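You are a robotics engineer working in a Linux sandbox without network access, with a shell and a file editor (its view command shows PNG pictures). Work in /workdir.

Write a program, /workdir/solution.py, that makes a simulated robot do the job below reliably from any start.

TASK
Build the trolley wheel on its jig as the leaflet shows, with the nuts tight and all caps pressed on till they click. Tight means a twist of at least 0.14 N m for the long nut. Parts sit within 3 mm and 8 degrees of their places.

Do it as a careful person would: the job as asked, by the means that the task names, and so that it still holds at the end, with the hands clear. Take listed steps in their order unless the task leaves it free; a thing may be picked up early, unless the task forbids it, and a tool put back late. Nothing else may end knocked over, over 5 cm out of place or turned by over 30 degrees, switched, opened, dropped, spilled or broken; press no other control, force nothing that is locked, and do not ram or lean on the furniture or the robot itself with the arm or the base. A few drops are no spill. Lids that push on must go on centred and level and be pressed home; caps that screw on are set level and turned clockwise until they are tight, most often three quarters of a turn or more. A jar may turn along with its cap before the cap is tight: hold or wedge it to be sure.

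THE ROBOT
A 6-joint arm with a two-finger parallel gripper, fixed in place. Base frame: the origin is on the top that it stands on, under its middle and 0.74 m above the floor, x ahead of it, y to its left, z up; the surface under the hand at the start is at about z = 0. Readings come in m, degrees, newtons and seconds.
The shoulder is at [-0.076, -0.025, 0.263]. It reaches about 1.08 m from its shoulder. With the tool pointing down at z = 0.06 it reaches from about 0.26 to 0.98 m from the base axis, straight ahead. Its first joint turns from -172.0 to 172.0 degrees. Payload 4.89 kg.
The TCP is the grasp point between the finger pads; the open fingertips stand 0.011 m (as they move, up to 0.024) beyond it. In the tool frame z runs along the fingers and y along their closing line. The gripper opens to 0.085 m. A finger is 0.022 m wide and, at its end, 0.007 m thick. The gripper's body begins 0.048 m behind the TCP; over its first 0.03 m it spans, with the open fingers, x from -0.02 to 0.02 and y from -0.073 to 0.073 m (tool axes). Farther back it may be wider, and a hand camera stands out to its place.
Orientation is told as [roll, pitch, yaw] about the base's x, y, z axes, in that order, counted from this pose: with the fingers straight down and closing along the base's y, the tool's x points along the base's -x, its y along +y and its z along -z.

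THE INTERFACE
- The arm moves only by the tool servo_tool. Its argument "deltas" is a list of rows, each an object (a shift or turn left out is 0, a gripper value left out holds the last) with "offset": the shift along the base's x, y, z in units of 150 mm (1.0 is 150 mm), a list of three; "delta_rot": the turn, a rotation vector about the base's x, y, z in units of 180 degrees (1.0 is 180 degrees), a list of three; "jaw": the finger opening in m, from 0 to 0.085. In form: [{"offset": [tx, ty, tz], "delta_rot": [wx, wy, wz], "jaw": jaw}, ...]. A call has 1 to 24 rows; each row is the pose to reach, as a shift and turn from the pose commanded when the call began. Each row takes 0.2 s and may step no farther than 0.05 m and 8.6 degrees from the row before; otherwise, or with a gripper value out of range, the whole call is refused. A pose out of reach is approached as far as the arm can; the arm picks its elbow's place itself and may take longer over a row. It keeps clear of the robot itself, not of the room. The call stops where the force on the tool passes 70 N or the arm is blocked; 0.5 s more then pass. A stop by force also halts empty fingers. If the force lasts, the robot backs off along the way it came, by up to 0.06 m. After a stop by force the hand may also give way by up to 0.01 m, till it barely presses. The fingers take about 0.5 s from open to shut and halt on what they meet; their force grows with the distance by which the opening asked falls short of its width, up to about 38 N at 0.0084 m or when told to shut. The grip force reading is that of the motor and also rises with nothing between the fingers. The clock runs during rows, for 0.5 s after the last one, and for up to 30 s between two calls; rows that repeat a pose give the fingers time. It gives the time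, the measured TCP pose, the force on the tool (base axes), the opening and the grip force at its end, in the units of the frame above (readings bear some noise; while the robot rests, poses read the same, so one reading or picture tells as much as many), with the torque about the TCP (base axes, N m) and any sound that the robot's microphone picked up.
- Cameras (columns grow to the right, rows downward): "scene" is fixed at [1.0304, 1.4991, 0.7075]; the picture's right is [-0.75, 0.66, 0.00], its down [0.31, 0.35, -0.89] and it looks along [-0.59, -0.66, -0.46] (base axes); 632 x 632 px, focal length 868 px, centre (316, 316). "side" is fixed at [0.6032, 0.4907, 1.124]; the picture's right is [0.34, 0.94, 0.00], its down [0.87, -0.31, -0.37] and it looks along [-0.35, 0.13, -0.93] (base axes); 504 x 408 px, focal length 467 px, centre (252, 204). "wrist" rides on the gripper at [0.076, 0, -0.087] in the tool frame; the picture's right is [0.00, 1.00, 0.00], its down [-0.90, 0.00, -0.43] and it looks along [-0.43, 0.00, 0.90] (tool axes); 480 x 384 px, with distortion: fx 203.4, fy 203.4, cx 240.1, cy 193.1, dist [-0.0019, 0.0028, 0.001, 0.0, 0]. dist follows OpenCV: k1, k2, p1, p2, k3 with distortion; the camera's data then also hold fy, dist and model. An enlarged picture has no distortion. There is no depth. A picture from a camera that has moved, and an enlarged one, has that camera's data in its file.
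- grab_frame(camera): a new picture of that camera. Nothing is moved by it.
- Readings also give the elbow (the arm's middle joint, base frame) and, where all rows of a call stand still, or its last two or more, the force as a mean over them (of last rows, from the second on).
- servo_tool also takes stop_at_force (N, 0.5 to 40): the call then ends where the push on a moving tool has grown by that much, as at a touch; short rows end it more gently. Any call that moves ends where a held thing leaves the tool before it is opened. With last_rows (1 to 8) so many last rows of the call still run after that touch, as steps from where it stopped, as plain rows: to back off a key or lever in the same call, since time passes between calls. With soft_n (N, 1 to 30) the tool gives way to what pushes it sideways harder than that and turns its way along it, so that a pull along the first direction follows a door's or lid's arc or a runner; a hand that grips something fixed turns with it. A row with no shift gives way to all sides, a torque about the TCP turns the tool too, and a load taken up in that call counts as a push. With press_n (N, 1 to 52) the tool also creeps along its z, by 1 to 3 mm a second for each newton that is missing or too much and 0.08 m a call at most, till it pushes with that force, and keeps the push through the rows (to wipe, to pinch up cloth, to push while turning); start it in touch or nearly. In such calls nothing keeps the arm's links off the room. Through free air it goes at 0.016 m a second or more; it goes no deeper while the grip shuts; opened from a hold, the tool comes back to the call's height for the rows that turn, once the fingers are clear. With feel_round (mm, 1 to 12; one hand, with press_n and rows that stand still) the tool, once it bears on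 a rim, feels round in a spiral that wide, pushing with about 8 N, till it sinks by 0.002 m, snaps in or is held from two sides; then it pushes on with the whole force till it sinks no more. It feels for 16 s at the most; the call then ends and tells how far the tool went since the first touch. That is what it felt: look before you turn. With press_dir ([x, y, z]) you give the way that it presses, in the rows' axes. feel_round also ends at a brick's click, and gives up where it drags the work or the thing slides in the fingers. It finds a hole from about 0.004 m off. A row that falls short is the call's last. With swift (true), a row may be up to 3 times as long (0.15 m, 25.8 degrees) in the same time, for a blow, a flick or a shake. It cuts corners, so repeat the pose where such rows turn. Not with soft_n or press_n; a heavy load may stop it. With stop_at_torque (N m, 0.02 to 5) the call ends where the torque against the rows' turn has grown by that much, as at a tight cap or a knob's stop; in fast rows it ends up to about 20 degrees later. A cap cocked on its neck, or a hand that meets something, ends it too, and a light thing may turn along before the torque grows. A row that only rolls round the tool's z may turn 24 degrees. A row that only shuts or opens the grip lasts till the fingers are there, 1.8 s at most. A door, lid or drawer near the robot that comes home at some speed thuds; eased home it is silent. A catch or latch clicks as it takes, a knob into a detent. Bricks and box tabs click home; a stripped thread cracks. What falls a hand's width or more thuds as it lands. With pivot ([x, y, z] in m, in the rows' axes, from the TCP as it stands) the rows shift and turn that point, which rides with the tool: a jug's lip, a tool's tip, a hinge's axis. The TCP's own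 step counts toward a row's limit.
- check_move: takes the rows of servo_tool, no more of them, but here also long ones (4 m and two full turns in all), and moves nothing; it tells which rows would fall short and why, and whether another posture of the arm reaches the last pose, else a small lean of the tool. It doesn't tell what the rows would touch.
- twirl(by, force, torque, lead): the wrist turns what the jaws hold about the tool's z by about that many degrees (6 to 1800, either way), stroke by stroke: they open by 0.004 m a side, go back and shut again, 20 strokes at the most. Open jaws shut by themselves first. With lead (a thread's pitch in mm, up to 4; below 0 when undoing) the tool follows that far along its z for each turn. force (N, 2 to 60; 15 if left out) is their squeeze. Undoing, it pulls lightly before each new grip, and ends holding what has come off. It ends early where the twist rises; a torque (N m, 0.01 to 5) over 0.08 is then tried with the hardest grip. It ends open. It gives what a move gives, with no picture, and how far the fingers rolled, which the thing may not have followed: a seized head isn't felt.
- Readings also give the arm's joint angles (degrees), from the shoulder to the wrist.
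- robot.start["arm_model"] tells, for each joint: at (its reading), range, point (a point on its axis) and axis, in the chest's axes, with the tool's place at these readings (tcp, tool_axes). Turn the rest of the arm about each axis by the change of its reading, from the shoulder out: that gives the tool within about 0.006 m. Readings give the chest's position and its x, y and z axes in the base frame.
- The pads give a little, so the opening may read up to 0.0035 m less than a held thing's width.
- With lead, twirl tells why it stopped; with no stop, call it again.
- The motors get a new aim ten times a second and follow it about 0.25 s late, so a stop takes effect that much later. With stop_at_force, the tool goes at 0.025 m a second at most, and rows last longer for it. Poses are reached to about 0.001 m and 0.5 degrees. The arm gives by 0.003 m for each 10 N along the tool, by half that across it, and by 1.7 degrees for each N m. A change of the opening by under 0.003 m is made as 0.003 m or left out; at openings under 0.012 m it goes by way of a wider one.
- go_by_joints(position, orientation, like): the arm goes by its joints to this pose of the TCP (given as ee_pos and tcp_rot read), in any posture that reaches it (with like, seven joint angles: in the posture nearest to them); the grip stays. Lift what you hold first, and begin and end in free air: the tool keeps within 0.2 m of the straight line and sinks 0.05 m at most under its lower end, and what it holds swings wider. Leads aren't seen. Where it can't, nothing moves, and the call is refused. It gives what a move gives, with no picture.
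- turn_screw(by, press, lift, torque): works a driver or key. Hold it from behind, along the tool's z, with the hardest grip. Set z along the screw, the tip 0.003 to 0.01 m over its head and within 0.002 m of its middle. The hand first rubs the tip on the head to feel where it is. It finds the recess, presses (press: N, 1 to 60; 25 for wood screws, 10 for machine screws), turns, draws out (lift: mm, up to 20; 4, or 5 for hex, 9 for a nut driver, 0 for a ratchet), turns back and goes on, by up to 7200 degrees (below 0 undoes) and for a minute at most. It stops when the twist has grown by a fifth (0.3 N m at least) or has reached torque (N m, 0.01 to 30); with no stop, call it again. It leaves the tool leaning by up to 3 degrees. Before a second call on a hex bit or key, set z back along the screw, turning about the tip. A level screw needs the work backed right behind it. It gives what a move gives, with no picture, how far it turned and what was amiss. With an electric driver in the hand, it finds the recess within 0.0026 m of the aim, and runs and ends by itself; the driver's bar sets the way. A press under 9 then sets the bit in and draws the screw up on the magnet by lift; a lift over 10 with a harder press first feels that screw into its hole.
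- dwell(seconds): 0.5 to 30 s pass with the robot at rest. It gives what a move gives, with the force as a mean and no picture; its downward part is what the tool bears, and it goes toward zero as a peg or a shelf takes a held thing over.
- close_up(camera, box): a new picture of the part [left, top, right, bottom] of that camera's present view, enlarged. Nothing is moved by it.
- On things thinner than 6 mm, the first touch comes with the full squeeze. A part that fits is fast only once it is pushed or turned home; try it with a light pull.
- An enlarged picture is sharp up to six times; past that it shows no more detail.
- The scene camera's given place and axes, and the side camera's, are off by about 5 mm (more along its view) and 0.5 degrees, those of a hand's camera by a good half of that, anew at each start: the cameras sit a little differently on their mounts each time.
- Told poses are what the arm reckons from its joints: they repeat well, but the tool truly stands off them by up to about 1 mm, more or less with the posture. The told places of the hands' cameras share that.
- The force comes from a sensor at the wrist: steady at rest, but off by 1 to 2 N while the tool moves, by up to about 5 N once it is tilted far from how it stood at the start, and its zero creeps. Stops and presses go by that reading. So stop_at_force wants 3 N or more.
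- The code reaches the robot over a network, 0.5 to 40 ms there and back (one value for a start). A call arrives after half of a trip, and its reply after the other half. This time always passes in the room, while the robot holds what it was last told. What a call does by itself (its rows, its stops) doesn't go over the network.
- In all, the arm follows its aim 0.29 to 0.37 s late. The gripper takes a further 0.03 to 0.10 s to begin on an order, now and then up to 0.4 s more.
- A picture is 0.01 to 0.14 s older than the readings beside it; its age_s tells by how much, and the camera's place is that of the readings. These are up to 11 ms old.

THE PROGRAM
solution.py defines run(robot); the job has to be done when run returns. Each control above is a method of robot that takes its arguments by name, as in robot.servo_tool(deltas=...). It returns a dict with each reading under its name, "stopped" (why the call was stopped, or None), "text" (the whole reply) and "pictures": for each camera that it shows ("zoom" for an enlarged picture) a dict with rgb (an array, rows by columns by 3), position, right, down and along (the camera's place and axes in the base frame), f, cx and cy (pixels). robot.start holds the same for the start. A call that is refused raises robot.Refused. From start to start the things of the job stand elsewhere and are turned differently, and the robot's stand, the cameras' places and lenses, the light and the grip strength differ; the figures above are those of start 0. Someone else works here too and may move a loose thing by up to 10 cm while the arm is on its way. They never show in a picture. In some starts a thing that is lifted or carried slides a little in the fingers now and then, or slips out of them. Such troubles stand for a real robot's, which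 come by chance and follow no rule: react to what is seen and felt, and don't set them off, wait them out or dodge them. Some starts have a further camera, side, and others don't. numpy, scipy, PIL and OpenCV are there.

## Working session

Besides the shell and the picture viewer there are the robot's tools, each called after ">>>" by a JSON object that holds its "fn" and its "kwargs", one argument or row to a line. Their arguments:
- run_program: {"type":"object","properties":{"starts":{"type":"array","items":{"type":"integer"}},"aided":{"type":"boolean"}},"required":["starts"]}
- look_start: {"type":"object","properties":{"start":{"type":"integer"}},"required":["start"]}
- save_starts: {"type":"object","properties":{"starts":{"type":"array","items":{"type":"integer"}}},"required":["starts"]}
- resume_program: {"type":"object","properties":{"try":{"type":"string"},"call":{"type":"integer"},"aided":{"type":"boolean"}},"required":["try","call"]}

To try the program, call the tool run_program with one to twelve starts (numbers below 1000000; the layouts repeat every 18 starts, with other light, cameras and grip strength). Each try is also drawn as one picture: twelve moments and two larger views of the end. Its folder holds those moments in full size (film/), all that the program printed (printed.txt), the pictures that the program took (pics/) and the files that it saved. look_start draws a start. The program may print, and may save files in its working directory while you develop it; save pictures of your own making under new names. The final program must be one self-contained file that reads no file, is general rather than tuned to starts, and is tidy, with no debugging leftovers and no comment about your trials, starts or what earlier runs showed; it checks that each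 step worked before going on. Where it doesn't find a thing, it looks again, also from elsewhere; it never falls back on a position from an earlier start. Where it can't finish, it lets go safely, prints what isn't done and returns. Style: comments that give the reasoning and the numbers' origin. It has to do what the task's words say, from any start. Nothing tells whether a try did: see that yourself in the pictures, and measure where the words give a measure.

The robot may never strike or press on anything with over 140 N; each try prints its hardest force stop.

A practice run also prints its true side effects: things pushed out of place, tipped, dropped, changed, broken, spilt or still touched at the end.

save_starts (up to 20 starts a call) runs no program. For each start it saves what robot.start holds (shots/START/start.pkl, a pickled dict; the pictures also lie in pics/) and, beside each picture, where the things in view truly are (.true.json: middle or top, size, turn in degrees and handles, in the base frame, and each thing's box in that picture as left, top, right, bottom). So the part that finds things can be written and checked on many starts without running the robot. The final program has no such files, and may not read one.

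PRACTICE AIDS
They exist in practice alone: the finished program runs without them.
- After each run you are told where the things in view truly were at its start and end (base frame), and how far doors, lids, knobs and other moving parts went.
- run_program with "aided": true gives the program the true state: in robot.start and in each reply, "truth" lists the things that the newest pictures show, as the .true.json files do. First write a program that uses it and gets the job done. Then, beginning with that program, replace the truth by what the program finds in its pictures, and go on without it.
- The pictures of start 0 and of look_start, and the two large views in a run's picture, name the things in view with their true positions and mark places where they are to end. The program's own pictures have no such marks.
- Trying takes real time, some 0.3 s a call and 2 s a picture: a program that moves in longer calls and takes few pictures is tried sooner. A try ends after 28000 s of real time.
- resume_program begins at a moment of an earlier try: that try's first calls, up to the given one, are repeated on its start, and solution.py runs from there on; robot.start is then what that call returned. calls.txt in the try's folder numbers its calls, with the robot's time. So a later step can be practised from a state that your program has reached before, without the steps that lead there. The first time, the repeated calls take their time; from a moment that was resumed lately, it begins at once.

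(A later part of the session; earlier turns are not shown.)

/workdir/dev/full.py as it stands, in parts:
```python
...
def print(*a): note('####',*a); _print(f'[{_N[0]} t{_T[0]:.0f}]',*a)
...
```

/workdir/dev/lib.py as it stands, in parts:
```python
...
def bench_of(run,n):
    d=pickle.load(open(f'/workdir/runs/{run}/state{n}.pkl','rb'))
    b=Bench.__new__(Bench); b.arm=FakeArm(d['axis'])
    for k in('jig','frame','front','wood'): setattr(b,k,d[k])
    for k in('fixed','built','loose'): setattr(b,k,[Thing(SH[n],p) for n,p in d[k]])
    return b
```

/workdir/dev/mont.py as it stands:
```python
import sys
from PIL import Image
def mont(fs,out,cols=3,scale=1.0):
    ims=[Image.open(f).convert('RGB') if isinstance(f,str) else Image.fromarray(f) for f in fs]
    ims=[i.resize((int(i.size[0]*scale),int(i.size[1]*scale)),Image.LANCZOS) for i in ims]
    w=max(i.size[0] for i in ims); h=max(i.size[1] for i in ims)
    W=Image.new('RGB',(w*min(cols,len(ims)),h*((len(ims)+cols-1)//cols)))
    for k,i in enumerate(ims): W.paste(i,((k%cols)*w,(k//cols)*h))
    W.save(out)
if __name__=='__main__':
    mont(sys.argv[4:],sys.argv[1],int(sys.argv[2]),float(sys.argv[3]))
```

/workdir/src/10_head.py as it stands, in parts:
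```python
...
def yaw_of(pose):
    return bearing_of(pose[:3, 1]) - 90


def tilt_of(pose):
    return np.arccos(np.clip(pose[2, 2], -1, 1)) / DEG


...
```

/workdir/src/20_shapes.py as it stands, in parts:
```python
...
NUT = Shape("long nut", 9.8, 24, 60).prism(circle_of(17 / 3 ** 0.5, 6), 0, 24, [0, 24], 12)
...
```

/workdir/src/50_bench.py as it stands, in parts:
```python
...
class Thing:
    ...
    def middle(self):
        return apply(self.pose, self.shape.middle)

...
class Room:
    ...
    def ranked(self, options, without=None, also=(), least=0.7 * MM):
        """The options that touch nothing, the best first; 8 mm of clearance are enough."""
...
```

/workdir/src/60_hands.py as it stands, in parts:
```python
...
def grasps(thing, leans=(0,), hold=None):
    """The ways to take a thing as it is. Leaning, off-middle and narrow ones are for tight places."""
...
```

>>> {"fn": "run_program", "kwargs": {
  "starts": [5,6,8,9,13,14,15,16,17,3,7,11]
}}

```text
start 5: the program ran to its end; ended at 3134 s after 1831 calls; force stops 0; side effects: sw cover1 is still touched; picture: runs/038_start5/film.png
truly, at the start (base frame, m): 
truly, at the end (base frame, m): studded hub middle [0.2, 0.5, 0.077], turned 0.0 degrees; sealed bearing middle [0.2, 0.5, 0.056], turned 119.0 degrees; sealed bearing middle [0.2, 0.5, 0.082], turned -35.0 degrees; spacer tube middle [0.2, 0.5, 0.069], turned 124.0 degrees; rim half middle [0.2, 0.5, 0.058], turned 90.0 degrees; rim half middle [0.2, 0.5, 0.076], turned -90.0 degrees; solid tyre middle [0.199, 0.501, 0.067], turned 140.0 degrees; flat washer middle [0.231, 0.47, 0.071], turned -27.0 degrees; flat washer middle [0.169, 0.532, 0.071], turned -25.0 degrees; flat washer middle [0.168, 0.469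, 0.071], turned 60.0 degrees; flat washer middle [0.231, 0.532, 0.071], turned 89.0 degrees; long nut middle [0.231, 0.531, 0.085], turned -5.0 degrees; stud cap middle [0.231, 0.531, 0.107], turned -11.0 degrees; long nut middle [0.169, 0.531, 0.085], turned -14.0 degrees; stud cap middle [0.232, 0.466, 0.332], turned -154.0 degrees; long nut middle [0.231, 0.469, 0.085], turned -7.0 degrees
[101 t596] Trying again: the stud cap has moved.
[272 t2335] Trying again: the stud cap has moved.
[281 t2374] Trying again: the stud cap has moved.
[290 t2412] Trying again: the stud cap has moved.
[299 t2451] Trying again: the stud cap has moved.
[308 t2489] Trying again: the stud cap has moved.
[317 t2528] Trying again: the stud cap has moved.
[348 t2671] Trying again: the stud cap wouldn't go on.
[397 t2960] Trying again: the stud cap wouldn't go on.
[433 t3123] Trying again: the stud cap wouldn't go on.
[433 t3124] Trying again: there is no place to set the stud cap down.
[433 t3126] Trying again: there is no place to set the stud cap down.
[433 t3127] Trying again: there is no place to set the stud cap down.
[433 t3128] Trying again: there is no place to set the stud cap down.
[433 t3130] Trying again: there is no place to set the stud cap down.
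[433 t3131] Trying again: there is no place to set the stud cap down.
[433 t3131] Stopped: the stud cap couldn't be mounted. Not mounted: stud cap, hub cap.
[433 t3134] finished

start 6: the program ran to its end; ended at 2844 s after 1629 calls; force stops 0; side effects: none; picture: runs/038_start6/film.png
truly, at the start (base frame, m): 
truly, at the end (base frame, m): studded hub middle [0.2, 0.5, 0.077], turned 179.0 degrees; sealed bearing middle [0.2, 0.5, 0.056], turned 109.0 degrees; sealed bearing middle [0.2, 0.5, 0.082], turned -72.0 degrees; spacer tube middle [0.2, 0.5, 0.069], turned -7.0 degrees; rim half middle [0.2, 0.5, 0.058], turned 89.0 degrees; rim half middle [0.2, 0.5, 0.076], turned 89.0 degrees; solid tyre middle [0.2, 0.501, 0.067], turned 164.0 degrees; flat washer middle [0.231, 0.469, 0.071], turned -130.0 degrees; flat washer middle [0.169, 0.532, 0.071], turned 25.0 degrees; flat washer middle [0.169, 0.469, 0.071], turned 38.0 degrees; flat washer middle [0.232, 0.531, 0.071], turned 89.0 degrees; long nut middle [0.231, 0.531, 0.085], turned -7.0 degrees; stud cap middle [0.231, 0.469, 0.107], turned -99.0 degrees; long nut middle [0.169, 0.532, 0.085], turned -11.0 degrees; stud cap middle [0.231, 0.531, 0.107], turned 159.0 degrees; long nut middle [0.231, 0.469, 0.085], turned -4.0 degrees
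[39 t109] Trying again: the long nut has moved.
[76 t210] Trying again: the long nut slipped out of the fingers.
[252 t1202] Trying again: the long nut slipped out of the fingers.
[395 t2776] Trying again: the hub cap slipped out of the fingers.
[407 t2844] finished

start 8: the program ran to its end; ended at 2746 s after 1640 calls; force stops 0; side effects: none; picture: runs/038_start8/film.png
truly, at the start (base frame, m): studded hub middle [0.084, 0.704, 0.031], turned 97.0 degrees; sealed bearing middle [0.203, 0.602, 0.004], turned 133.0 degrees; sealed bearing middle [0.043, 0.505, 0.004], turned -158.0 degrees; spacer tube middle [0.322, 0.501, 0.009], turned -166.0 degrees; rim half middle [0.055, 0.892, 0.009], turned 103.0 degrees; rim half middle [0.278, 0.924, 0.009], turned 165.0 degrees; solid tyre middle [0.243, 0.211, 0.025], turned 84.0 degrees; flat washer middle [0.367, 0.653, 0.019], turned 90.0 degrees; flat washer middle [0.319, 0.653, 0.019], turned 90.0 degrees; flat washer middle [0.271, 0.653, 0.019], turned 90.0 degrees; flat washer middle [0.223, 0.653, 0.019], turned 90.0 degrees; long nut middle [0.308, 0.725, 0.017], turned 97.0 degrees; stud cap middle [0.35, 0.361, 0.009], turned -46.0 degrees; long nut middle [0.163, 0.386, 0.009], turned -57.0 degrees; stud cap middle [0.297, 0.558, 0.009], turned -80.0 degrees; long nut middle [0.037, 0.574, 0.009], turned 153.0 degrees
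truly, at the end (base frame, m): studded hub middle [0.2, 0.5, 0.077], turned 90.0 degrees; sealed bearing middle [0.2, 0.5, 0.057], turned 141.0 degrees; sealed bearing middle [0.2, 0.5, 0.084], turned 178.0 degrees; spacer tube middle [0.2, 0.5, 0.07], turned -159.0 degrees; rim half middle [0.2, 0.499, 0.058], turned 90.0 degrees; rim half middle [0.2, 0.5, 0.076], turned 180.0 degrees; solid tyre middle [0.2, 0.5, 0.067], turned 124.0 degrees; flat washer middle [0.231, 0.468, 0.071], turned -23.0 degrees; flat washer middle [0.169, 0.531, 0.071], turned 117.0 degrees; flat washer middle [0.169, 0.469, 0.071], turned 39.0 degrees; flat washer middle [0.231, 0.53, 0.071], turned -127.0 degrees; long nut middle [0.231, 0.469, 0.085], turned -9.0 degrees; stud cap middle [0.169, 0.469, 0.107], turned -17.0 degrees; long nut middle [0.169, 0.531, 0.085], turned -4.0 degrees; stud cap middle [0.231, 0.469, 0.107], turned -94.0 degrees; long nut middle [0.231, 0.531, 0.085], turned -4.0 degrees
[161 t884] Trying again: the long nut has moved.
[268 t1990] Trying again: the long nut couldn't be taken.
[279 t2044] Trying again: the fingers met something beside the long nut.
[368 t2746] finished

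start 9: the program ran to its end; ended at 2688 s after 1531 calls; force stops 0; side effects: none; picture: runs/038_start9/film.png
truly, at the start (base frame, m): studded hub middle [0.101, 0.705, 0.031], turned 101.0 degrees; sealed bearing middle [0.384, 0.522, 0.004], turned -55.0 degrees; sealed bearing middle [0.238, 0.403, 0.004], turned -179.0 degrees; spacer tube middle [0.087, 0.44, 0.009], turned 31.0 degrees; rim half middle [0.111, 0.886, 0.009], turned 102.0 degrees; rim half middle [0.354, 0.877, 0.009], turned -142.0 degrees; solid tyre middle [0.138, 0.252, 0.025], turned 88.0 degrees; flat washer middle [0.367, 0.653, 0.019], turned 90.0 degrees; flat washer middle [0.319, 0.653, 0.019], turned 90.0 degrees; flat washer middle [0.271, 0.653, 0.019], turned 90.0 degrees; flat washer middle [0.223, 0.653, 0.019], turned 90.0 degrees; long nut middle [0.133, 0.611, 0.009], turned -46.0 degrees; stud cap middle [0.305, 0.48, 0.009], turned 91.0 degrees; long nut middle [0.305, 0.531, 0.009], turned -44.0 degrees; stud cap middle [0.305, 0.575, 0.009], turned -149.0 degrees; long nut middle [0.385, 0.336, 0.009], turned 18.0 degrees
truly, at the end (base frame, m): studded hub middle [0.2, 0.5, 0.077], turned 90.0 degrees; sealed bearing middle [0.2, 0.5, 0.082], turned -63.0 degrees; sealed bearing middle [0.2, 0.5, 0.056], turned -169.0 degrees; spacer tube middle [0.2, 0.5, 0.069], turned 22.0 degrees; rim half middle [0.199, 0.5, 0.058], turned 90.0 degrees; rim half middle [0.2, 0.5, 0.076], turned 180.0 degrees; solid tyre middle [0.199, 0.5, 0.067], turned 95.0 degrees; flat washer middle [0.231, 0.469, 0.071], turned -25.0 degrees; flat washer middle [0.169, 0.531, 0.071], turned -3.0 degrees; flat washer middle [0.169, 0.469, 0.071],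 turned 53.0 degrees; flat washer middle [0.231, 0.532, 0.071], turned 72.0 degrees; long nut middle [0.231, 0.531, 0.085], turned -7.0 degrees; stud cap middle [0.169, 0.469, 0.107], turned 154.0 degrees; long nut middle [0.169, 0.531, 0.085], turned -11.0 degrees; stud cap middle [0.231, 0.531, 0.107], turned -133.0 degrees; long nut middle [0.169, 0.469, 0.085], turned -16.0 degrees
[79 t386] Trying again: the long nut slipped out of the fingers.
[359 t2688] finished

start 13: the program ran to its end; ended at 1097 s after 1018 calls; force stops 1, the hardest at 78 N; side effects: none; picture: runs/038_start13/film.png
truly, at the start (base frame, m): 
truly, at the end (base frame, m): studded hub middle [0.2, 0.5, 0.077], turned -180.0 degrees; sealed bearing middle [0.2, 0.5, 0.082], turned 103.0 degrees; sealed bearing middle [0.2, 0.5, 0.056], turned -15.0 degrees; spacer tube middle [0.2, 0.5, 0.069], turned 55.0 degrees; rim half middle [0.201, 0.5, 0.058], turned 90.0 degrees; rim half middle [0.357, 0.95, 0.009], turned 14.0 degrees; solid tyre middle [0.2, 0.501, 0.067], turned 118.0 degrees; flat washer middle [0.367, 0.653, 0.019], turned 90.0 degrees; flat washer middle [0.319, 0.653, 0.019], turned 90.0 degrees; flat washer middle [0.271, 0.653, 0.019], turned 90.0 degrees; flat washer middle [0.223, 0.653, 0.019], turned 90.0 degrees; long nut middle [0.396, 0.606, 0.009], turned -110.0 degrees; stud cap middle [0.129, 0.73, 0.009], turned -141.0 degrees; long nut middle [0.1, 0.8, 0.009], turned 150.0 degrees; stud cap middle [0.17, 0.841, 0.009], turned -84.0 degrees; long nut middle [0.206, 0.712, 0.017], turned -100.0 degrees
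[120 t618] Trying again: the fingers can't get at the long nut.
[145 t682] Trying again: the fingers can't get at the long nut.
[168 t750] Trying again: the fingers can't get at the long nut.
[191 t818] Trying again: the fingers can't get at the long nut.
[215 t886] Trying again: the fingers can't get at the long nut.
[239 t954] Trying again: the fingers can't get at the long nut.
[264 t1023] Trying again: the fingers can't get at the long nut.
[289 t1092] Trying again: the fingers can't get at the long nut.
[289 t1092] Stopped: the upper rim half couldn't be mounted. Not mounted: upper rim half, washer, washer, washer, washer, long nut, long nut, long nut, long nut, stud cap, stud cap, stud cap, stud cap, hub cap.
[289 t1097] finished

start 14: the program ran to its end; ended at 4356 s after 2840 calls; force stops 0; side effects: none; picture: runs/038_start14/film.png
truly, at the start (base frame, m): 
truly, at the end (base frame, m): studded hub middle [0.2, 0.5, 0.077], turned 90.0 degrees; sealed bearing middle [0.2, 0.5, 0.082], turned 27.0 degrees; sealed bearing middle [0.2, 0.5, 0.056], turned -84.0 degrees; spacer tube middle [0.2, 0.5, 0.069], turned 79.0 degrees; rim half middle [0.2, 0.5, 0.058], turned 90.0 degrees; rim half middle [0.199, 0.5, 0.076], turned 180.0 degrees; solid tyre middle [0.199, 0.501, 0.067], turned 122.0 degrees; flat washer middle [0.23, 0.469, 0.071], turned 153.0 degrees; flat washer middle [0.169, 0.531, 0.071], turned 163.0 degrees; flat washer middle [0.168, 0.469, 0.071], turned 86.0 degrees; flat washer middle [0.23, 0.531, 0.071], turned 68.0 degrees; long nut middle [0.169, 0.469, 0.085], turned -4.0 degrees; stud cap middle [0.231, 0.531, 0.107], turned 40.0 degrees; long nut middle [0.231, 0.469, 0.085], turned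 -46.0 degrees; stud cap middle [0.169, 0.469, 0.107], turned -124.0 degrees; long nut middle [0.231, 0.531, 0.085], turned -9.0 degrees
[109 t617] Trying again: the fingers can't get at the upper rim half.
[137 t700] Trying again: the fingers can't get at the upper rim half.
[166 t789] Trying again: the fingers can't get at the upper rim half.
[195 t877] Trying again: the fingers can't get at the upper rim half.
[224 t967] Trying again: the fingers can't get at the upper rim half.
[291 t1276] Trying again: the long nut slipped out of the fingers.
[332 t1492] Trying again: the long nut couldn't be taken.
[386 t2152] Trying again: the long nut slipped out of the fingers.
[425 t2372] Trying again: the long nut couldn't be taken.
[464 t2580] Trying again: the long nut couldn't be taken.
[503 t2796] Trying again: the long nut couldn't be taken.
[542 t3012] Trying again: the long nut couldn't be taken.
[581 t3222] Trying again: the long nut couldn't be taken.
[614 t3595] Trying again: the long nut slipped out of the fingers.
[697 t4278] Trying again: the hub cap slipped out of the fingers.
[709 t4356] finished

start 15: the program ran to its end; ended at 2521 s after 1437 calls; force stops 0; side effects: none; picture: runs/038_start15/film.png
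truly, at the start (base frame, m): 
truly, at the end (base frame, m): studded hub middle [0.15, 0.5, 0.077], turned 89.0 degrees; sealed bearing middle [0.15, 0.5, 0.082], turned 58.0 degrees; sealed bearing middle [0.15, 0.5, 0.056], turned -72.0 degrees; spacer tube middle [0.15, 0.5, 0.069], turned 38.0 degrees; rim half middle [0.15, 0.501, 0.058], turned 89.0 degrees; rim half middle [0.15, 0.501, 0.076], turned -1.0 degrees; solid tyre middle [0.15, 0.501, 0.067], turned 141.0 degrees; flat washer middle [0.119, 0.532, 0.071], turned -17.0 degrees; flat washer middle [0.118, 0.47, 0.071], turned 88.0 degrees; flat washer middle [0.18, 0.469, 0.071], turned 134.0 degrees; flat washer middle [0.181, 0.531, 0.071], turned 65.0 degrees; long nut middle [0.119, 0.47, 0.085], turned -12.0 degrees; stud cap middle [0.119, 0.532, 0.107], turned -137.0 degrees; long nut middle [0.181, 0.469, 0.085], turned -10.0 degrees; stud cap middle [0.181, 0.531, 0.107], turned -118.0 degrees; long nut middle [0.181, 0.531, 0.085], turned -8.0 degrees
[70 t354] Trying again: the lower rim half has moved.
[327 t2521] finished

start 16: the program ran to its end; ended at 3174 s after 1887 calls; force stops 0; side effects: none; picture: runs/038_start16/film.png
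truly, at the start (base frame, m): 
truly, at the end (base frame, m): studded hub middle [0.15, 0.5, 0.077], turned 90.0 degrees; sealed bearing middle [0.15, 0.5, 0.082], turned -3.0 degrees; sealed bearing middle [0.15, 0.5, 0.056], turned 40.0 degrees; spacer tube middle [0.15, 0.5, 0.069], turned 0.0 degrees; rim half middle [0.149, 0.5, 0.058], turned 90.0 degrees; rim half middle [0.15, 0.5, 0.076], turned 0.0 degrees; solid tyre middle [0.149, 0.5, 0.067], turned 93.0 degrees; flat washer middle [0.181, 0.468, 0.071], turned 49.0 degrees; flat washer middle [0.119, 0.532, 0.071], turned -141.0 degrees; flat washer middle [0.119, 0.469, 0.071], turned -161.0 degrees; flat washer middle [0.181, 0.532, 0.071], turned 89.0 degrees; long nut middle [0.181, 0.469, 0.085], turned -8.0 degrees; stud cap middle [0.119, 0.532, 0.107], turned 35.0 degrees; long nut middle [0.119, 0.532, 0.085], turned -7.0 degrees; stud cap middle [0.181, 0.531, 0.107], turned -138.0 degrees; long nut middle [0.119, 0.469, 0.085], turned -9.0 degrees
[66 t359] Trying again: no bearing is to be seen.
[90 t435] Trying again: the fingers can't get at the bearing.
[117 t528] Trying again: the fingers can't get at the bearing.
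[141 t605] Trying again: the fingers can't get at the bearing.
[178 t752] Trying again: the bearing has moved.
[238 t1077] Trying again: the tyre slipped out of the fingers.
[435 t2907] Trying again: the stud cap wouldn't go on.
[478 t3174] finished

start 17: the program ran to its end; ended at 2558 s after 1408 calls; force stops 0; side effects: none; picture: runs/038_start17/film.png
truly, at the start (base frame, m): 
truly, at the end (base frame, m): studded hub middle [0.2, 0.5, 0.077], turned -1.0 degrees; sealed bearing middle [0.2, 0.5, 0.056], turned -51.0 degrees; sealed bearing middle [0.2, 0.5, 0.082], turned 27.0 degrees; spacer tube middle [0.2, 0.5, 0.069], turned -23.0 degrees; rim half middle [0.2, 0.5, 0.058], turned 89.0 degrees; rim half middle [0.2, 0.5, 0.076], turned 179.0 degrees; solid tyre middle [0.2, 0.5, 0.067], turned 125.0 degrees; flat washer middle [0.169, 0.532, 0.071], turned 156.0 degrees; flat washer middle [0.168, 0.47, 0.071], turned 64.0 degrees; flat washer middle [0.231, 0.531, 0.071], turned -132.0 degrees; flat washer middle [0.231, 0.47, 0.071], turned 4.0 degrees; long nut middle [0.231, 0.531, 0.085], turned -6.0 degrees; stud cap middle [0.231, 0.469, 0.107], turned -120.0 degrees; long nut middle [0.169, 0.532, 0.085], turned -9.0 degrees; stud cap middle [0.231, 0.531, 0.107], turned 162.0 degrees; long nut middle [0.231, 0.469, 0.085], turned -3.0 degrees
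[309 t2558] finished

start 3: the program ran to its end; ended at 3207 s after 1968 calls; force stops 0; side effects: none; picture: runs/038_start3/film.png
truly, at the start (base frame, m): 
truly, at the end (base frame, m): studded hub middle [0.2, 0.45, 0.077], turned -1.0 degrees; sealed bearing middle [0.2, 0.45, 0.056], turned -56.0 degrees; sealed bearing middle [0.2, 0.45, 0.082], turned -35.0 degrees; spacer tube middle [0.2, 0.45, 0.069], turned -35.0 degrees; rim half middle [0.2, 0.45, 0.058], turned 90.0 degrees; rim half middle [0.2, 0.45, 0.076], turned -91.0 degrees; solid tyre middle [0.2, 0.451, 0.067], turned 128.0 degrees; flat washer middle [0.23, 0.418, 0.071], turned -19.0 degrees; flat washer middle [0.169, 0.481, 0.071], turned -20.0 degrees; flat washer middle [0.168, 0.42, 0.071], turned 69.0 degrees; flat washer middle [0.231, 0.481, 0.071], turned 39.0 degrees; long nut middle [0.231, 0.481, 0.085], turned 168.0 degrees; stud cap middle [0.168, 0.419, 0.107], turned 18.0 degrees; long nut middle [0.231, 0.419, 0.085], turned -2.0 degrees; stud cap middle [0.231, 0.481, 0.107], turned 157.0 degrees; long nut middle [0.169, 0.482, 0.085], turned -12.0 degrees
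[123 t648] Trying again: the upper rim half slipped out of the fingers.
[190 t965] Trying again: the long nut slipped out of the fingers.
[205 t1028] Trying again: the long nut slipped out of the fingers.
[345 t2608] Trying again: the hub cap slipped out of the fingers.
[351 t2646] Trying again: the hub cap has moved.
[357 t2686] Trying again: the hub cap has moved.
[363 t2726] Trying again: the hub cap has moved.
[398 t2871] Trying again: the hub cap wouldn't go on.
[434 t3016] Trying again: the hub cap wouldn't go on.
[470 t3163] Trying again: the hub cap wouldn't go on.
[477 t3203] Trying again: the hub cap has moved.
[477 t3203] Stopped: the hub cap couldn't be mounted. Not mounted: hub cap.
[477 t3207] finished

start 7: the program ran to its end; ended at 1100 s after 1012 calls; force stops 0; side effects: none; picture: runs/038_start7/film.png
truly, at the start (base frame, m): studded hub middle [0.097, 0.606, 0.031], turned 168.0 degrees; sealed bearing middle [0.082, 0.458, 0.004], turned 37.0 degrees; sealed bearing middle [0.347, 0.583, 0.004], turned -163.0 degrees; spacer tube middle [0.395, 0.354, 0.009], turned 157.0 degrees; rim half middle [0.128, 0.915, 0.009], turned 101.0 degrees; rim half middle [0.336, 0.933, 0.009], turned 116.0 degrees; solid tyre middle [0.119, 0.233, 0.025], turned 91.0 degrees; flat washer middle [0.367, 0.653, 0.019], turned 90.0 degrees; flat washer middle [0.319, 0.653, 0.019], turned 90.0 degrees; flat washer middle [0.271, 0.653, 0.019], turned 90.0 degrees; flat washer middle [0.223, 0.653, 0.019], turned 90.0 degrees; long nut middle [0.339, 0.786, 0.009], turned -83.0 degrees; stud cap middle [0.147, 0.717, 0.009], turned -82.0 degrees; long nut middle [0.317, 0.349, 0.009], turned -19.0 degrees; stud cap middle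 [0.276, 0.577, 0.009], turned -153.0 degrees; long nut middle [0.345, 0.453, 0.009], turned -91.0 degrees
truly, at the end (base frame, m): studded hub middle [0.2, 0.5, 0.077], turned -180.0 degrees; sealed bearing middle [0.2, 0.5, 0.056], turned 29.0 degrees; sealed bearing middle [0.2, 0.5, 0.082], turned 179.0 degrees; spacer tube middle [0.2, 0.5, 0.069], turned -172.0 degrees; rim half middle [0.2, 0.499, 0.058], turned 90.0 degrees; rim half middle [0.336, 0.933, 0.009], turned 116.0 degrees; solid tyre middle [0.2, 0.499, 0.067], turned 101.0 degrees; flat washer middle [0.367, 0.653, 0.019], turned 90.0 degrees; flat washer middle [0.319, 0.653, 0.019], turned 90.0 degrees; flat washer middle [0.271, 0.653, 0.019], turned 90.0 degrees; flat washer middle [0.223, 0.653, 0.019], turned 90.0 degrees; long nut middle [0.339, 0.786, 0.009], turned -83.0 degrees; stud cap middle [0.147, 0.717, 0.009], turned -82.0 degrees; long nut middle [0.317, 0.349, 0.009], turned -19.0 degrees; stud cap middle [0.139, 0.79, 0.009], turned -168.0 degrees; long nut middle [0.345, 0.453, 0.009], turned -91.0 degrees
[55 t268] Trying again: the bearing slipped out of the fingers.
[122 t619] Trying again: the fingers can't get at the long nut.
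[147 t682] Trying again: the fingers can't get at the long nut.
[172 t752] Trying again: the fingers can't get at the long nut.
[197 t818] Trying again: the fingers can't get at the long nut.
[220 t887] Trying again: the fingers can't get at the long nut.
[244 t957] Trying again: the fingers can't get at the long nut.
[267 t1027] Trying again: the fingers can't get at the long nut.
[290 t1095] Trying again: the fingers can't get at the long nut.
[290 t1095] Stopped: the upper rim half couldn't be mounted. Not mounted: upper rim half, washer, washer, washer, washer, long nut, long nut, long nut, long nut, stud cap, stud cap, stud cap, stud cap, hub cap.
[290 t1100] finished

start 11: the program ran to its end; ended at 934 s after 738 calls; force stops 0; side effects: sw washer2 is still touched; picture: runs/038_start11/film.png
truly, at the start (base frame, m): 
truly, at the end (base frame, m): studded hub middle [0.2, 0.5, 0.077], turned 90.0 degrees; sealed bearing middle [0.2, 0.5, 0.082], turned -83.0 degrees; sealed bearing middle [0.2, 0.5, 0.056], turned -2.0 degrees; spacer tube middle [0.2, 0.5, 0.069], turned -17.0 degrees; rim half middle [0.201, 0.5, 0.058], turned 90.0 degrees; rim half middle [0.2, 0.5, 0.076], turned 0.0 degrees; solid tyre middle [0.201, 0.5, 0.067], turned 73.0 degrees; flat washer middle [0.367, 0.653, 0.019], turned 90.0 degrees; flat washer middle [0.319, 0.653, 0.019], turned 90.0 degrees; flat washer middle [0.172, 0.468, 0.356], turned 89.0 degrees; flat washer middle [0.231, 0.531, 0.072], turned 89.0 degrees; long nut middle [0.079, 0.85, 0.009], turned -179.0 degrees; stud cap middle [0.139, 0.731, 0.009], turned -40.0 degrees; long nut middle [0.05, 0.64, 0.009], turned -50.0 degrees; stud cap middle [0.062, 0.473, 0.009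], turned 91.0 degrees; long nut middle [0.179, 0.85, 0.009], turned -106.0 degrees
[173 t923] Trying again: the washer wouldn't go on.
[173 t924] Trying again: there is no place to set the washer down.
[173 t925] Trying again: there is no place to set the washer down.
[173 t927] Trying again: there is no place to set the washer down.
[173 t928] Trying again: there is no place to set the washer down.
[173 t929] Trying again: there is no place to set the washer down.
[173 t931] Trying again: there is no place to set the washer down.
[173 t932] Trying again: there is no place to set the washer down.
[173 t932] Stopped: the washer couldn't be mounted. Not mounted: washer, washer, washer, long nut, long nut, long nut, long nut, stud cap, stud cap, stud cap, stud cap, hub cap.
[173 t934] finished
```

```bash
cd /workdir && for s in 7 13; do echo == $s; sed -n '/=== step 6/,$p' runs/038_start$s/trace.txt | grep -v " scan " | cut -c1-200 | head -24; done; grep -n '!!' runs/038_start13/trace.txt | head; grep check runs/038_start7/moves.txt | tail -3 | cut -c1-350
```

```text
== 7
=== step 6 upper rim half clock 597 call 458
  [118] inspect upper rim half [335.9, 933.1, 0.0] yaw 69.9 tilt 0.0 m=0.92  t=52
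  [120] inspect long nut [327.3, 783.1, 8.5] yaw -255.4 tilt 90.0 m=0.93  t=52
#### Trying again: the fingers can't get at the long nut.
  [122] on upper rim half [199.8, 499.7, 64.4] yaw 45.3 tilt 1.4 m=0.58  t=54
   on: colour 0.13 depth 5.0 off 0.9
  [143] inspect upper rim half [336.0, 933.0, 0.0] yaw 69.9 tilt 0.0 m=0.92  t=65
  [145] inspect long nut [327.0, 783.0, 8.5] yaw -255.4 tilt 90.0 m=1.00  t=66
#### Trying again: the fingers can't get at the long nut.
  [147] on upper rim half [199.8, 499.8, 63.6] yaw 45.4 tilt 0.5 m=0.66  t=67
   on: colour 0.12 depth 5.5 off 0.8
  [168] inspect upper rim half [335.9, 932.9, 0.0] yaw 69.7 tilt 0.0 m=0.90  t=79
  [170] inspect long nut [327.0, 783.1, 8.5] yaw -255.4 tilt 90.0 m=1.00  t=80
#### Trying again: the fingers can't get at the long nut.
  [172] on upper rim half [199.7, 499.8, 63.8] yaw 45.1 tilt 0.6 m=0.65  t=81
   on: colour 0.12 depth 5.5 off 0.8
  [193] inspect upper rim half [335.9, 933.2, 0.0] yaw 71.5 tilt 0.0 m=0.92  t=92
  [195] inspect long nut [327.2, 783.2, 8.5] yaw -255.4 tilt 90.0 m=1.00  t=93
#### Trying again: the fingers can't get at the long nut.
  [197] on upper rim half [200.2, 499.3, 56.7] yaw 45.3 tilt 5.5 m=0.67  t=94
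   on: colour 0.14 depth 12.3 off 1.2
  [216] inspect upper rim half [335.9, 933.1, 0.0] yaw 69.9 tilt 0.0 m=0.92  t=106
  [218] inspect long nut [327.1, 783.3, 8.5] yaw -255.5 tilt 90.0 m=1.00  t=106
#### Trying again: the fingers can't get at the long nut.
== 13
=== step 6 upper rim half clock 521 call 389
  [104] inspect upper rim half [357.2, 949.5, 0.0] yaw 59.0 tilt 0.0 m=0.93  t=51
  [106] inspect stud cap [255.6, 818.5, 0.0] yaw 0.0 tilt 0.0 m=0.89  t=51
  [108] glance stud cap [255.2, 818.1, 0.0] yaw 0.1 tilt 0.0 m=0.85  t=52
   down [ 0.   0.  -0.5] cost 3.1818265237385884e-07
  [109] held stud cap [255.2, 818.8, 28.8] yaw 0.1 tilt 3.1 m=0.92  t=52
   held d [ 0.2  0.2 -0.6] rot [ 0.4 -3.1  0. ] w 16.8
  [110] held stud cap [169.4, 840.0, 28.9] yaw -0.1 tilt 0.4 m=0.85  t=52
   held d [ 0.1 -0.1 -0.1] rot [ 0.2 -0.2  0. ] w 16.8
  [111] inspect long nut [373.0, 779.6, 8.5] yaw -246.1 tilt 90.0 m=0.97  t=52
  [113] inspect long nut [378.1, 725.8, 16.5] yaw -217.4 tilt 90.0 m=0.82  t=54
  [115] glance long nut [378.0, 725.3, 16.5] yaw -217.5 tilt 90.0 m=0.79  t=54
   down [0.5 0.2 0.3] cost 0.0
  [116] held long nut [378.4, 725.5, 43.4] yaw 72.5 tilt 89.9 m=0.82  t=54
   held d [-0.7 -0.6  0.9] rot [ 0.4 -0.2 -0. ] w 19.6
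  [117] held long nut [95.1, 789.3, 38.6] yaw -203.0 tilt 90.0 m=0.98  t=55
   held d [0.2 0.3 0.1] rot [-0.3  0.2 -0.1] w 19.6
  [118] inspect long nut [372.9, 779.6, 8.5] yaw -246.1 tilt 90.0 m=0.94  t=55
#### Trying again: the fingers can't get at the long nut.
  [120] on upper rim half [200.6, 500.2, 61.1] yaw 45.1 tilt 6.2 m=0.46  t=56
   on: colour 0.14 depth 5.1 off 0.6
  [141] inspect upper rim half [357.3, 949.3, 0.0] yaw 59.1 tilt 0.0 m=0.93  t=69
  [143] inspect long nut [372.8, 779.8, 8.5] yaw -246.1 tilt 90.0 m=0.95  t=69
#### Trying again: the fingers can't get at the long nut.
97:   !! servo_tool stopped in row 3: the force on the tool passed its limit at 78 N (the readings are from after the stop); the commanded pose is now the measured one
[290] check would fall short: row 3, 4, 5, 6 (row 3: joint 3 at its end (1 is at the shoulder); short by 0.004 m and 4.0 degrees; no clear posture reaches the last pose from here; it does with the tool turned by [13.0, -7.0, 4.0] degrees about the base axes)
[290] check would fall short: row 2, 3, 4, 5, 6 (row 2: joint 3 at its end (1 is at the shoulder); short by 0.008 m and 7.0 degrees; no clear posture reaches the last pose from here; it does with the tool turned by [29.0, 8.0, 0.0] degrees about the base axes)
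[290] check would fall short: row 2, 3, 4, 5, 6 (row 2: joint 3 at its end (1 is at the shoulder); short by 0.008 m and 7.0 degrees; no clear posture reaches the last pose from here; it does with the tool turned by [29.0, 8.0, 0.0] degrees about the base axes)
```

```bash
cd /workdir && grep -E "^\[(120|121|122)\]" runs/038_start7/moves.txt | cut -c1-260 | head -40; cat > dev/t.py <<'E'
from lib import *
for run,n in (('038_start7',6),('038_start13',6)):
    b=bench_of(run,n)
    print(b.arm.axis,[ (t.shape.name,np.round(t.middle*1e3)) for t in b.fixed])
    for t in b.loose: print(t.shape.name,np.round(t.middle*1e3),round(tilt_of(t.pose)))
    t=min([t for t in b.loose if t.shape is NUT],key=lambda t:np.linalg.norm(t.middle[:2]-[.35,.785]))
    o=grasps(t,(0,-30,25,-50))
    r=list(b.ranked(o,t)); print(len(o),len(r),[ (round(x.cost,1),round(yaw_of(x.tool)),round(180-tilt_of(x.tool))) for x in r[:30]])
E
cd dev && python3 t.py
```

```text
[120] 614.5 #467 servo n=8 [] jaw=0.085 p=[289.0, 785.9, 148.6] r=[-0.3, -0.1, 179.9] F=[1.0, 0.1, -1.0] M=[-0.03, 0.18, 0.02] w=0.0851 
[120] 619.0 #470 servo n=19 [] jaw=0.085 p=[275.5, 822.1, 148.6] r=[0.0, 0.0, 90.1] F=[0.8, 0.0, -1.3] M=[-0.02, 0.15, -0.01] w=0.0851 
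[122] check would fall short: row 3, 4, 5, 6 (row 3: joint 3 at its end (1 is at the shoulder); short by 0.037 m and 11.0 degrees; no clear posture reaches the last pose from here; it does with the tool turned by [29.0, 7.0, 0.0] degrees about the base axes)
[122] check would fall short: row 3, 4, 5, 6 (row 3: joint 3 at its end (1 is at the shoulder); short by 0.036 m and 11.0 degrees; no clear posture reaches the last pose from here; it does with the tool turned by [29.0, 7.0, 0.0] degrees about the base axes)
[122] check would fall short: row 3, 4, 5, 6 (row 3: joint 3 at its end (1 is at the shoulder); short by 0.004 m and 6.0 degrees; no clear posture reaches the last pose from here; it does with the tool turned by [13.0, -7.0, 5.0] degrees about the base axes)
[122] check would fall short: row 3, 4, 5, 6 (row 3: joint 3 at its end (1 is at the shoulder); short by 0.004 m and 6.0 degrees; no clear posture reaches the last pose from here; it does with the tool turned by [13.0, -7.0, 5.0] degrees about the base axes)
[122] check would fall short: row 3, 4, 5, 6 (row 3: joint 3 at its end (1 is at the shoulder); short by 0.037 m and 11.0 degrees; no clear posture reaches the last pose from here; it does with the tool turned by [29.0, 7.0, 0.0] degrees about the base axes)
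[122] check would fall short: row 3, 4, 5, 6 (row 3: joint 3 at its end (1 is at the shoulder); short by 0.037 m and 11.0 degrees; no clear posture reaches the last pose from here; it does with the tool turned by [29.0, 7.0, 0.0] degrees about the base axes)
[122] check would fall short: row 3, 4, 5, 6 (row 3: joint 3 at its end (1 is at the shoulder); short by 0.037 m and 11.0 degrees; no clear posture reaches the last pose from here; it does with the tool turned by [29.0, 7.0, 0.0] degrees about the base axes)
[122] check would fall short: row 3, 4, 5, 6 (row 3: joint 3 at its end (1 is at the shoulder); short by 0.036 m and 11.0 degrees; no clear posture reaches the last pose from here; it does with the tool turned by [29.0, 7.0, 0.0] degrees about the base axes)
[122] check would fall short: row 3, 4, 5, 6 (row 3: joint 3 at its end (1 is at the shoulder); short by 0.036 m and 11.0 degrees; no clear posture reaches the last pose from here; it does with the tool turned by [29.0, 7.0, 0.0] degrees about the base axes)
[122] check would fall short: row 2, 3, 4, 5, 6 (row 2: joint 3 at its end (1 is at the shoulder); short by 0.036 m and 17.0 degrees; no clear posture reaches the last pose from here)
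[122] check would fall short: row 3, 4, 5, 6 (row 3: joint 3 at its end (1 is at the shoulder); short by 0.004 m and 6.0 degrees; no clear posture reaches the last pose from here; it does with the tool turned by [13.0, -7.0, 5.0] degrees about the base axes)
[122] check would fall short: row 3, 4, 5, 6 (row 3: joint 3 at its end (1 is at the shoulder); short by 0.004 m and 6.0 degrees; no clear posture reaches the last pose from here; it does with the tool turned by [13.0, -7.0, 5.0] degrees about the base axes)
[122] check would fall short: row 3, 4, 5, 6 (row 3: joint 3 at its end (1 is at the shoulder); short by 0.036 m and 11.0 degrees; no clear posture reaches the last pose from here; it does with the tool turned by [29.0, 7.0, 0.0] degrees about the base axes)
[122] check would fall short: row 3, 4, 5, 6 (row 3: joint 3 at its end (1 is at the shoulder); short by 0.004 m and 6.0 degrees; no clear posture reaches the last pose from here; it does with the tool turned by [13.0, -7.0, 5.0] degrees about the base axes)
[122] check would fall short: row 3, 4, 5, 6 (row 3: joint 3 at its end (1 is at the shoulder); short by 0.004 m and 6.0 degrees; no clear posture reaches the last pose from here; it does with the tool turned by [13.0, -7.0, 5.0] degrees about the base axes)
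[122] check would fall short: row 3, 4, 5, 6 (row 3: joint 3 at its end (1 is at the shoulder); short by 0.004 m and 6.0 degrees; no clear posture reaches the last pose from here; it does with the tool turned by [13.0, -7.0, 5.0] degrees about the base axes)
[122] check would fall short: row 3, 4, 5, 6 (row 3: joint 3 at its end (1 is at the shoulder); short by 0.004 m and 6.0 degrees; no clear posture reaches the last pose from here; it does with the tool turned by [13.0, -7.0, 5.0] degrees about the base axes)
[122] check would fall short: row 3, 4, 5, 6 (row 3: joint 3 at its end (1 is at the shoulder); short by 0.037 m and 11.0 degrees; no clear posture reaches the last pose from here; it does with the tool turned by [29.0, 7.0, 0.0] degrees about the base axes)
[122] check would fall short: row 3, 4, 5, 6 (row 3: joint 3 at its end (1 is at the shoulder); short by 0.037 m and 11.0 degrees; no clear posture reaches the last pose from here; it does with the tool turned by [29.0, 7.0, 0.0] degrees about the base axes)
[122] check would fall short: row 2, 3, 4, 5, 6 (row 2: joint 3 at its end (1 is at the shoulder); short by 0.036 m and 17.0 degrees; no clear posture reaches the last pose from here)
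[122] check would fall short: row 2, 3, 4, 5, 6 (row 2: joint 3 at its end (1 is at the shoulder); short by 0.036 m and 17.0 degrees; no clear posture reaches the last pose from here)
[122] check would fall short: row 3, 4, 5, 6 (row 3: joint 3 at its end (1 is at the shoulder); short by 0.036 m and 11.0 degrees; no clear posture reaches the last pose from here; it does with the tool turned by [29.0, 7.0, 0.0] degrees about the base axes)
[122] check would fall short: row 3, 4, 5, 6 (row 3: joint 3 at its end (1 is at the shoulder); short by 0.036 m and 11.0 degrees; no clear posture reaches the last pose from here; it does with the tool turned by [29.0, 7.0, 0.0] degrees about the base axes)
[122] check would fall short: row 2, 3, 4, 5, 6 (row 2: joint 3 at its end (1 is at the shoulder); short by 0.036 m and 17.0 degrees; no clear posture reaches the last pose from here)
[122] check would fall short: row 3, 4, 5, 6 (row 3: joint 3 at its end (1 is at the shoulder); short by 0.004 m and 6.0 degrees; no clear posture reaches the last pose from here; it does with the tool turned by [13.0, -7.0, 5.0] degrees about the base axes)
[122] 621.3 #497 servo n=1 [] jaw=0.085 p=[275.6, 822.1, 148.7] r=[0.0, 0.0, 90.2] F=[0.4, 0.0, -1.3] M=[-0.03, 0.1, -0.01] w=0.0851 
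[122] 622.6 #498 servo n=3 [] jaw=None p=[275.7, 822.2, 183.7] r=[0.0, 0.0, 90.2] F=[0.2, -0.2, -2.4] M=[-0.01, 0.04, 0.0] w=0.0851 
[122] 627.4 #500 servo n=20 [] jaw=0.085 p=[200.3, 550.6, 250.7] r=[0.1, 0.2, 89.6] F=[0.9, 0.4, -1.7] M=[-0.08, 0.16, -0.01] w=0.0851 
[122] 631.2 #503 servo n=15 [] jaw=0.085 p=[230.4, 552.0, 250.6] r=[0.2, 0.2, 149.9] F=[0.8, -0.2, -1.9] M=[-0.01, 0.12, -0.02] w=0.0851 
[ 0.06 -0.  ] [('jig', array([200., 500.,  46.])), ("robot's plate", array([ 0.,  0., 62.])), ('washer rack', array([295., 702.,  12.])), ('leaflet', array([ 10., 501., 150.]))]
washer [271. 654.  16.] 0
washer [319. 653.  18.] 0
washer [367. 653.  18.] 0
washer [223. 654.  18.] 0
stud cap [147. 717.   9.] 0
long nut [345. 454.   8.] 90
stud cap [101. 731.   9.] 0
long nut [339. 786.   8.] 90
long nut [317. 350.   8.] 90
upper rim half [336. 933.   9.] 0
stud cap [ 78. 412.   9.] 0
hub cap [310. 261.  12.] 0
stud cap [141. 791.  10.] 0
long nut [ 71. 811.   8.] 90
192 45 [(6.8, -255, 30), (8.8, -255, 30), (6.1, -75, 25), (8.1, -75, 25), (8.8, -255, 30), (8.8, -255, 30), (9.8, -255, 30), (10.8, -255, 30), (10.8, -255, 30), (11.2, -255, 50), (8.1, -75, 25), (8.1, -75, 25), (10.1, -75, 25), (10.1, -75, 25), (11.8, -255, 30), (9.1, -75, 25), (11.1, -75, 25), (11.8, -255, 30), (11.8, -255, 30), (13.2, -255, 50), (13.2, -255, 50), (13.8, -255, 30), (13.8, -255, 30), (11.1, -75, 25), (11.1, -75, 25), (14.2, -255, 50), (13.1, -75, 25), (13.1, -75, 25), (16.2, -255, 50), (16.2, -255, 50)]
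[ 0.06 -0.  ] [('jig', array([200., 500.,  46.])), ("robot's plate", array([ 0.,  0., 62.])), ('washer rack', array([295., 699.,  12.])), ('leaflet', array([ 10., 500., 150.]))]
washer [319. 653.  18.] 0
washer [271. 653.  18.] 0
washer [367. 653.  18.] 0
washer [223. 653.  18.] 0
stud cap [256. 818.   9.] 0
long nut [396. 606.   8.] 90
stud cap [345. 584.   9.] 0
long nut [207. 712.  16.] 90
long nut [384. 784.   8.] 90
long nut [386. 735.  16.] 90
upper rim half [357. 949.   9.] 0
hub cap [364. 240.  12.] 0
stud cap [ 70. 690.  10.] 0
stud cap [130. 730.   9.] 0
192 58 [(5.8, 24, 30), (7.8, 24, 30), (8.2, 24, 50), (7.1, -156, 25), (5.8, 24, 30), (10.2, 24, 50), (3.8, 24, 30), (8.8, -246, 30), (6.8, -246, 30), (5.1, -156, 25), (8.1, -66, 25), (10.8, 24, 30), (8.8, 24, 30), (11.2, -246, 50), (8.8, 24, 30), (11.2, 24, 50), (5.1, -156, 25), (6.1, -66, 25), (10.8, -246, 30), (10.8, -246, 30), (8.8, -246, 30), (8.8, -246, 30), (10.1, -156, 25), (9.8, -246, 30), (10.1, -66, 25), (10.1, -66, 25), (11.8, -246, 30), (13.2, 24, 50), (3.1, -156, 25), (11.1, -66, 25)]
```

```bash
cd /workdir && python3 dev/mont.py tmp/a.png 2 1 runs/038_start7/v120.jpg runs/038_start7/v121.jpg runs/038_start13/v118.jpg runs/038_start13/v119.jpg
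```

```text
(no output)
```

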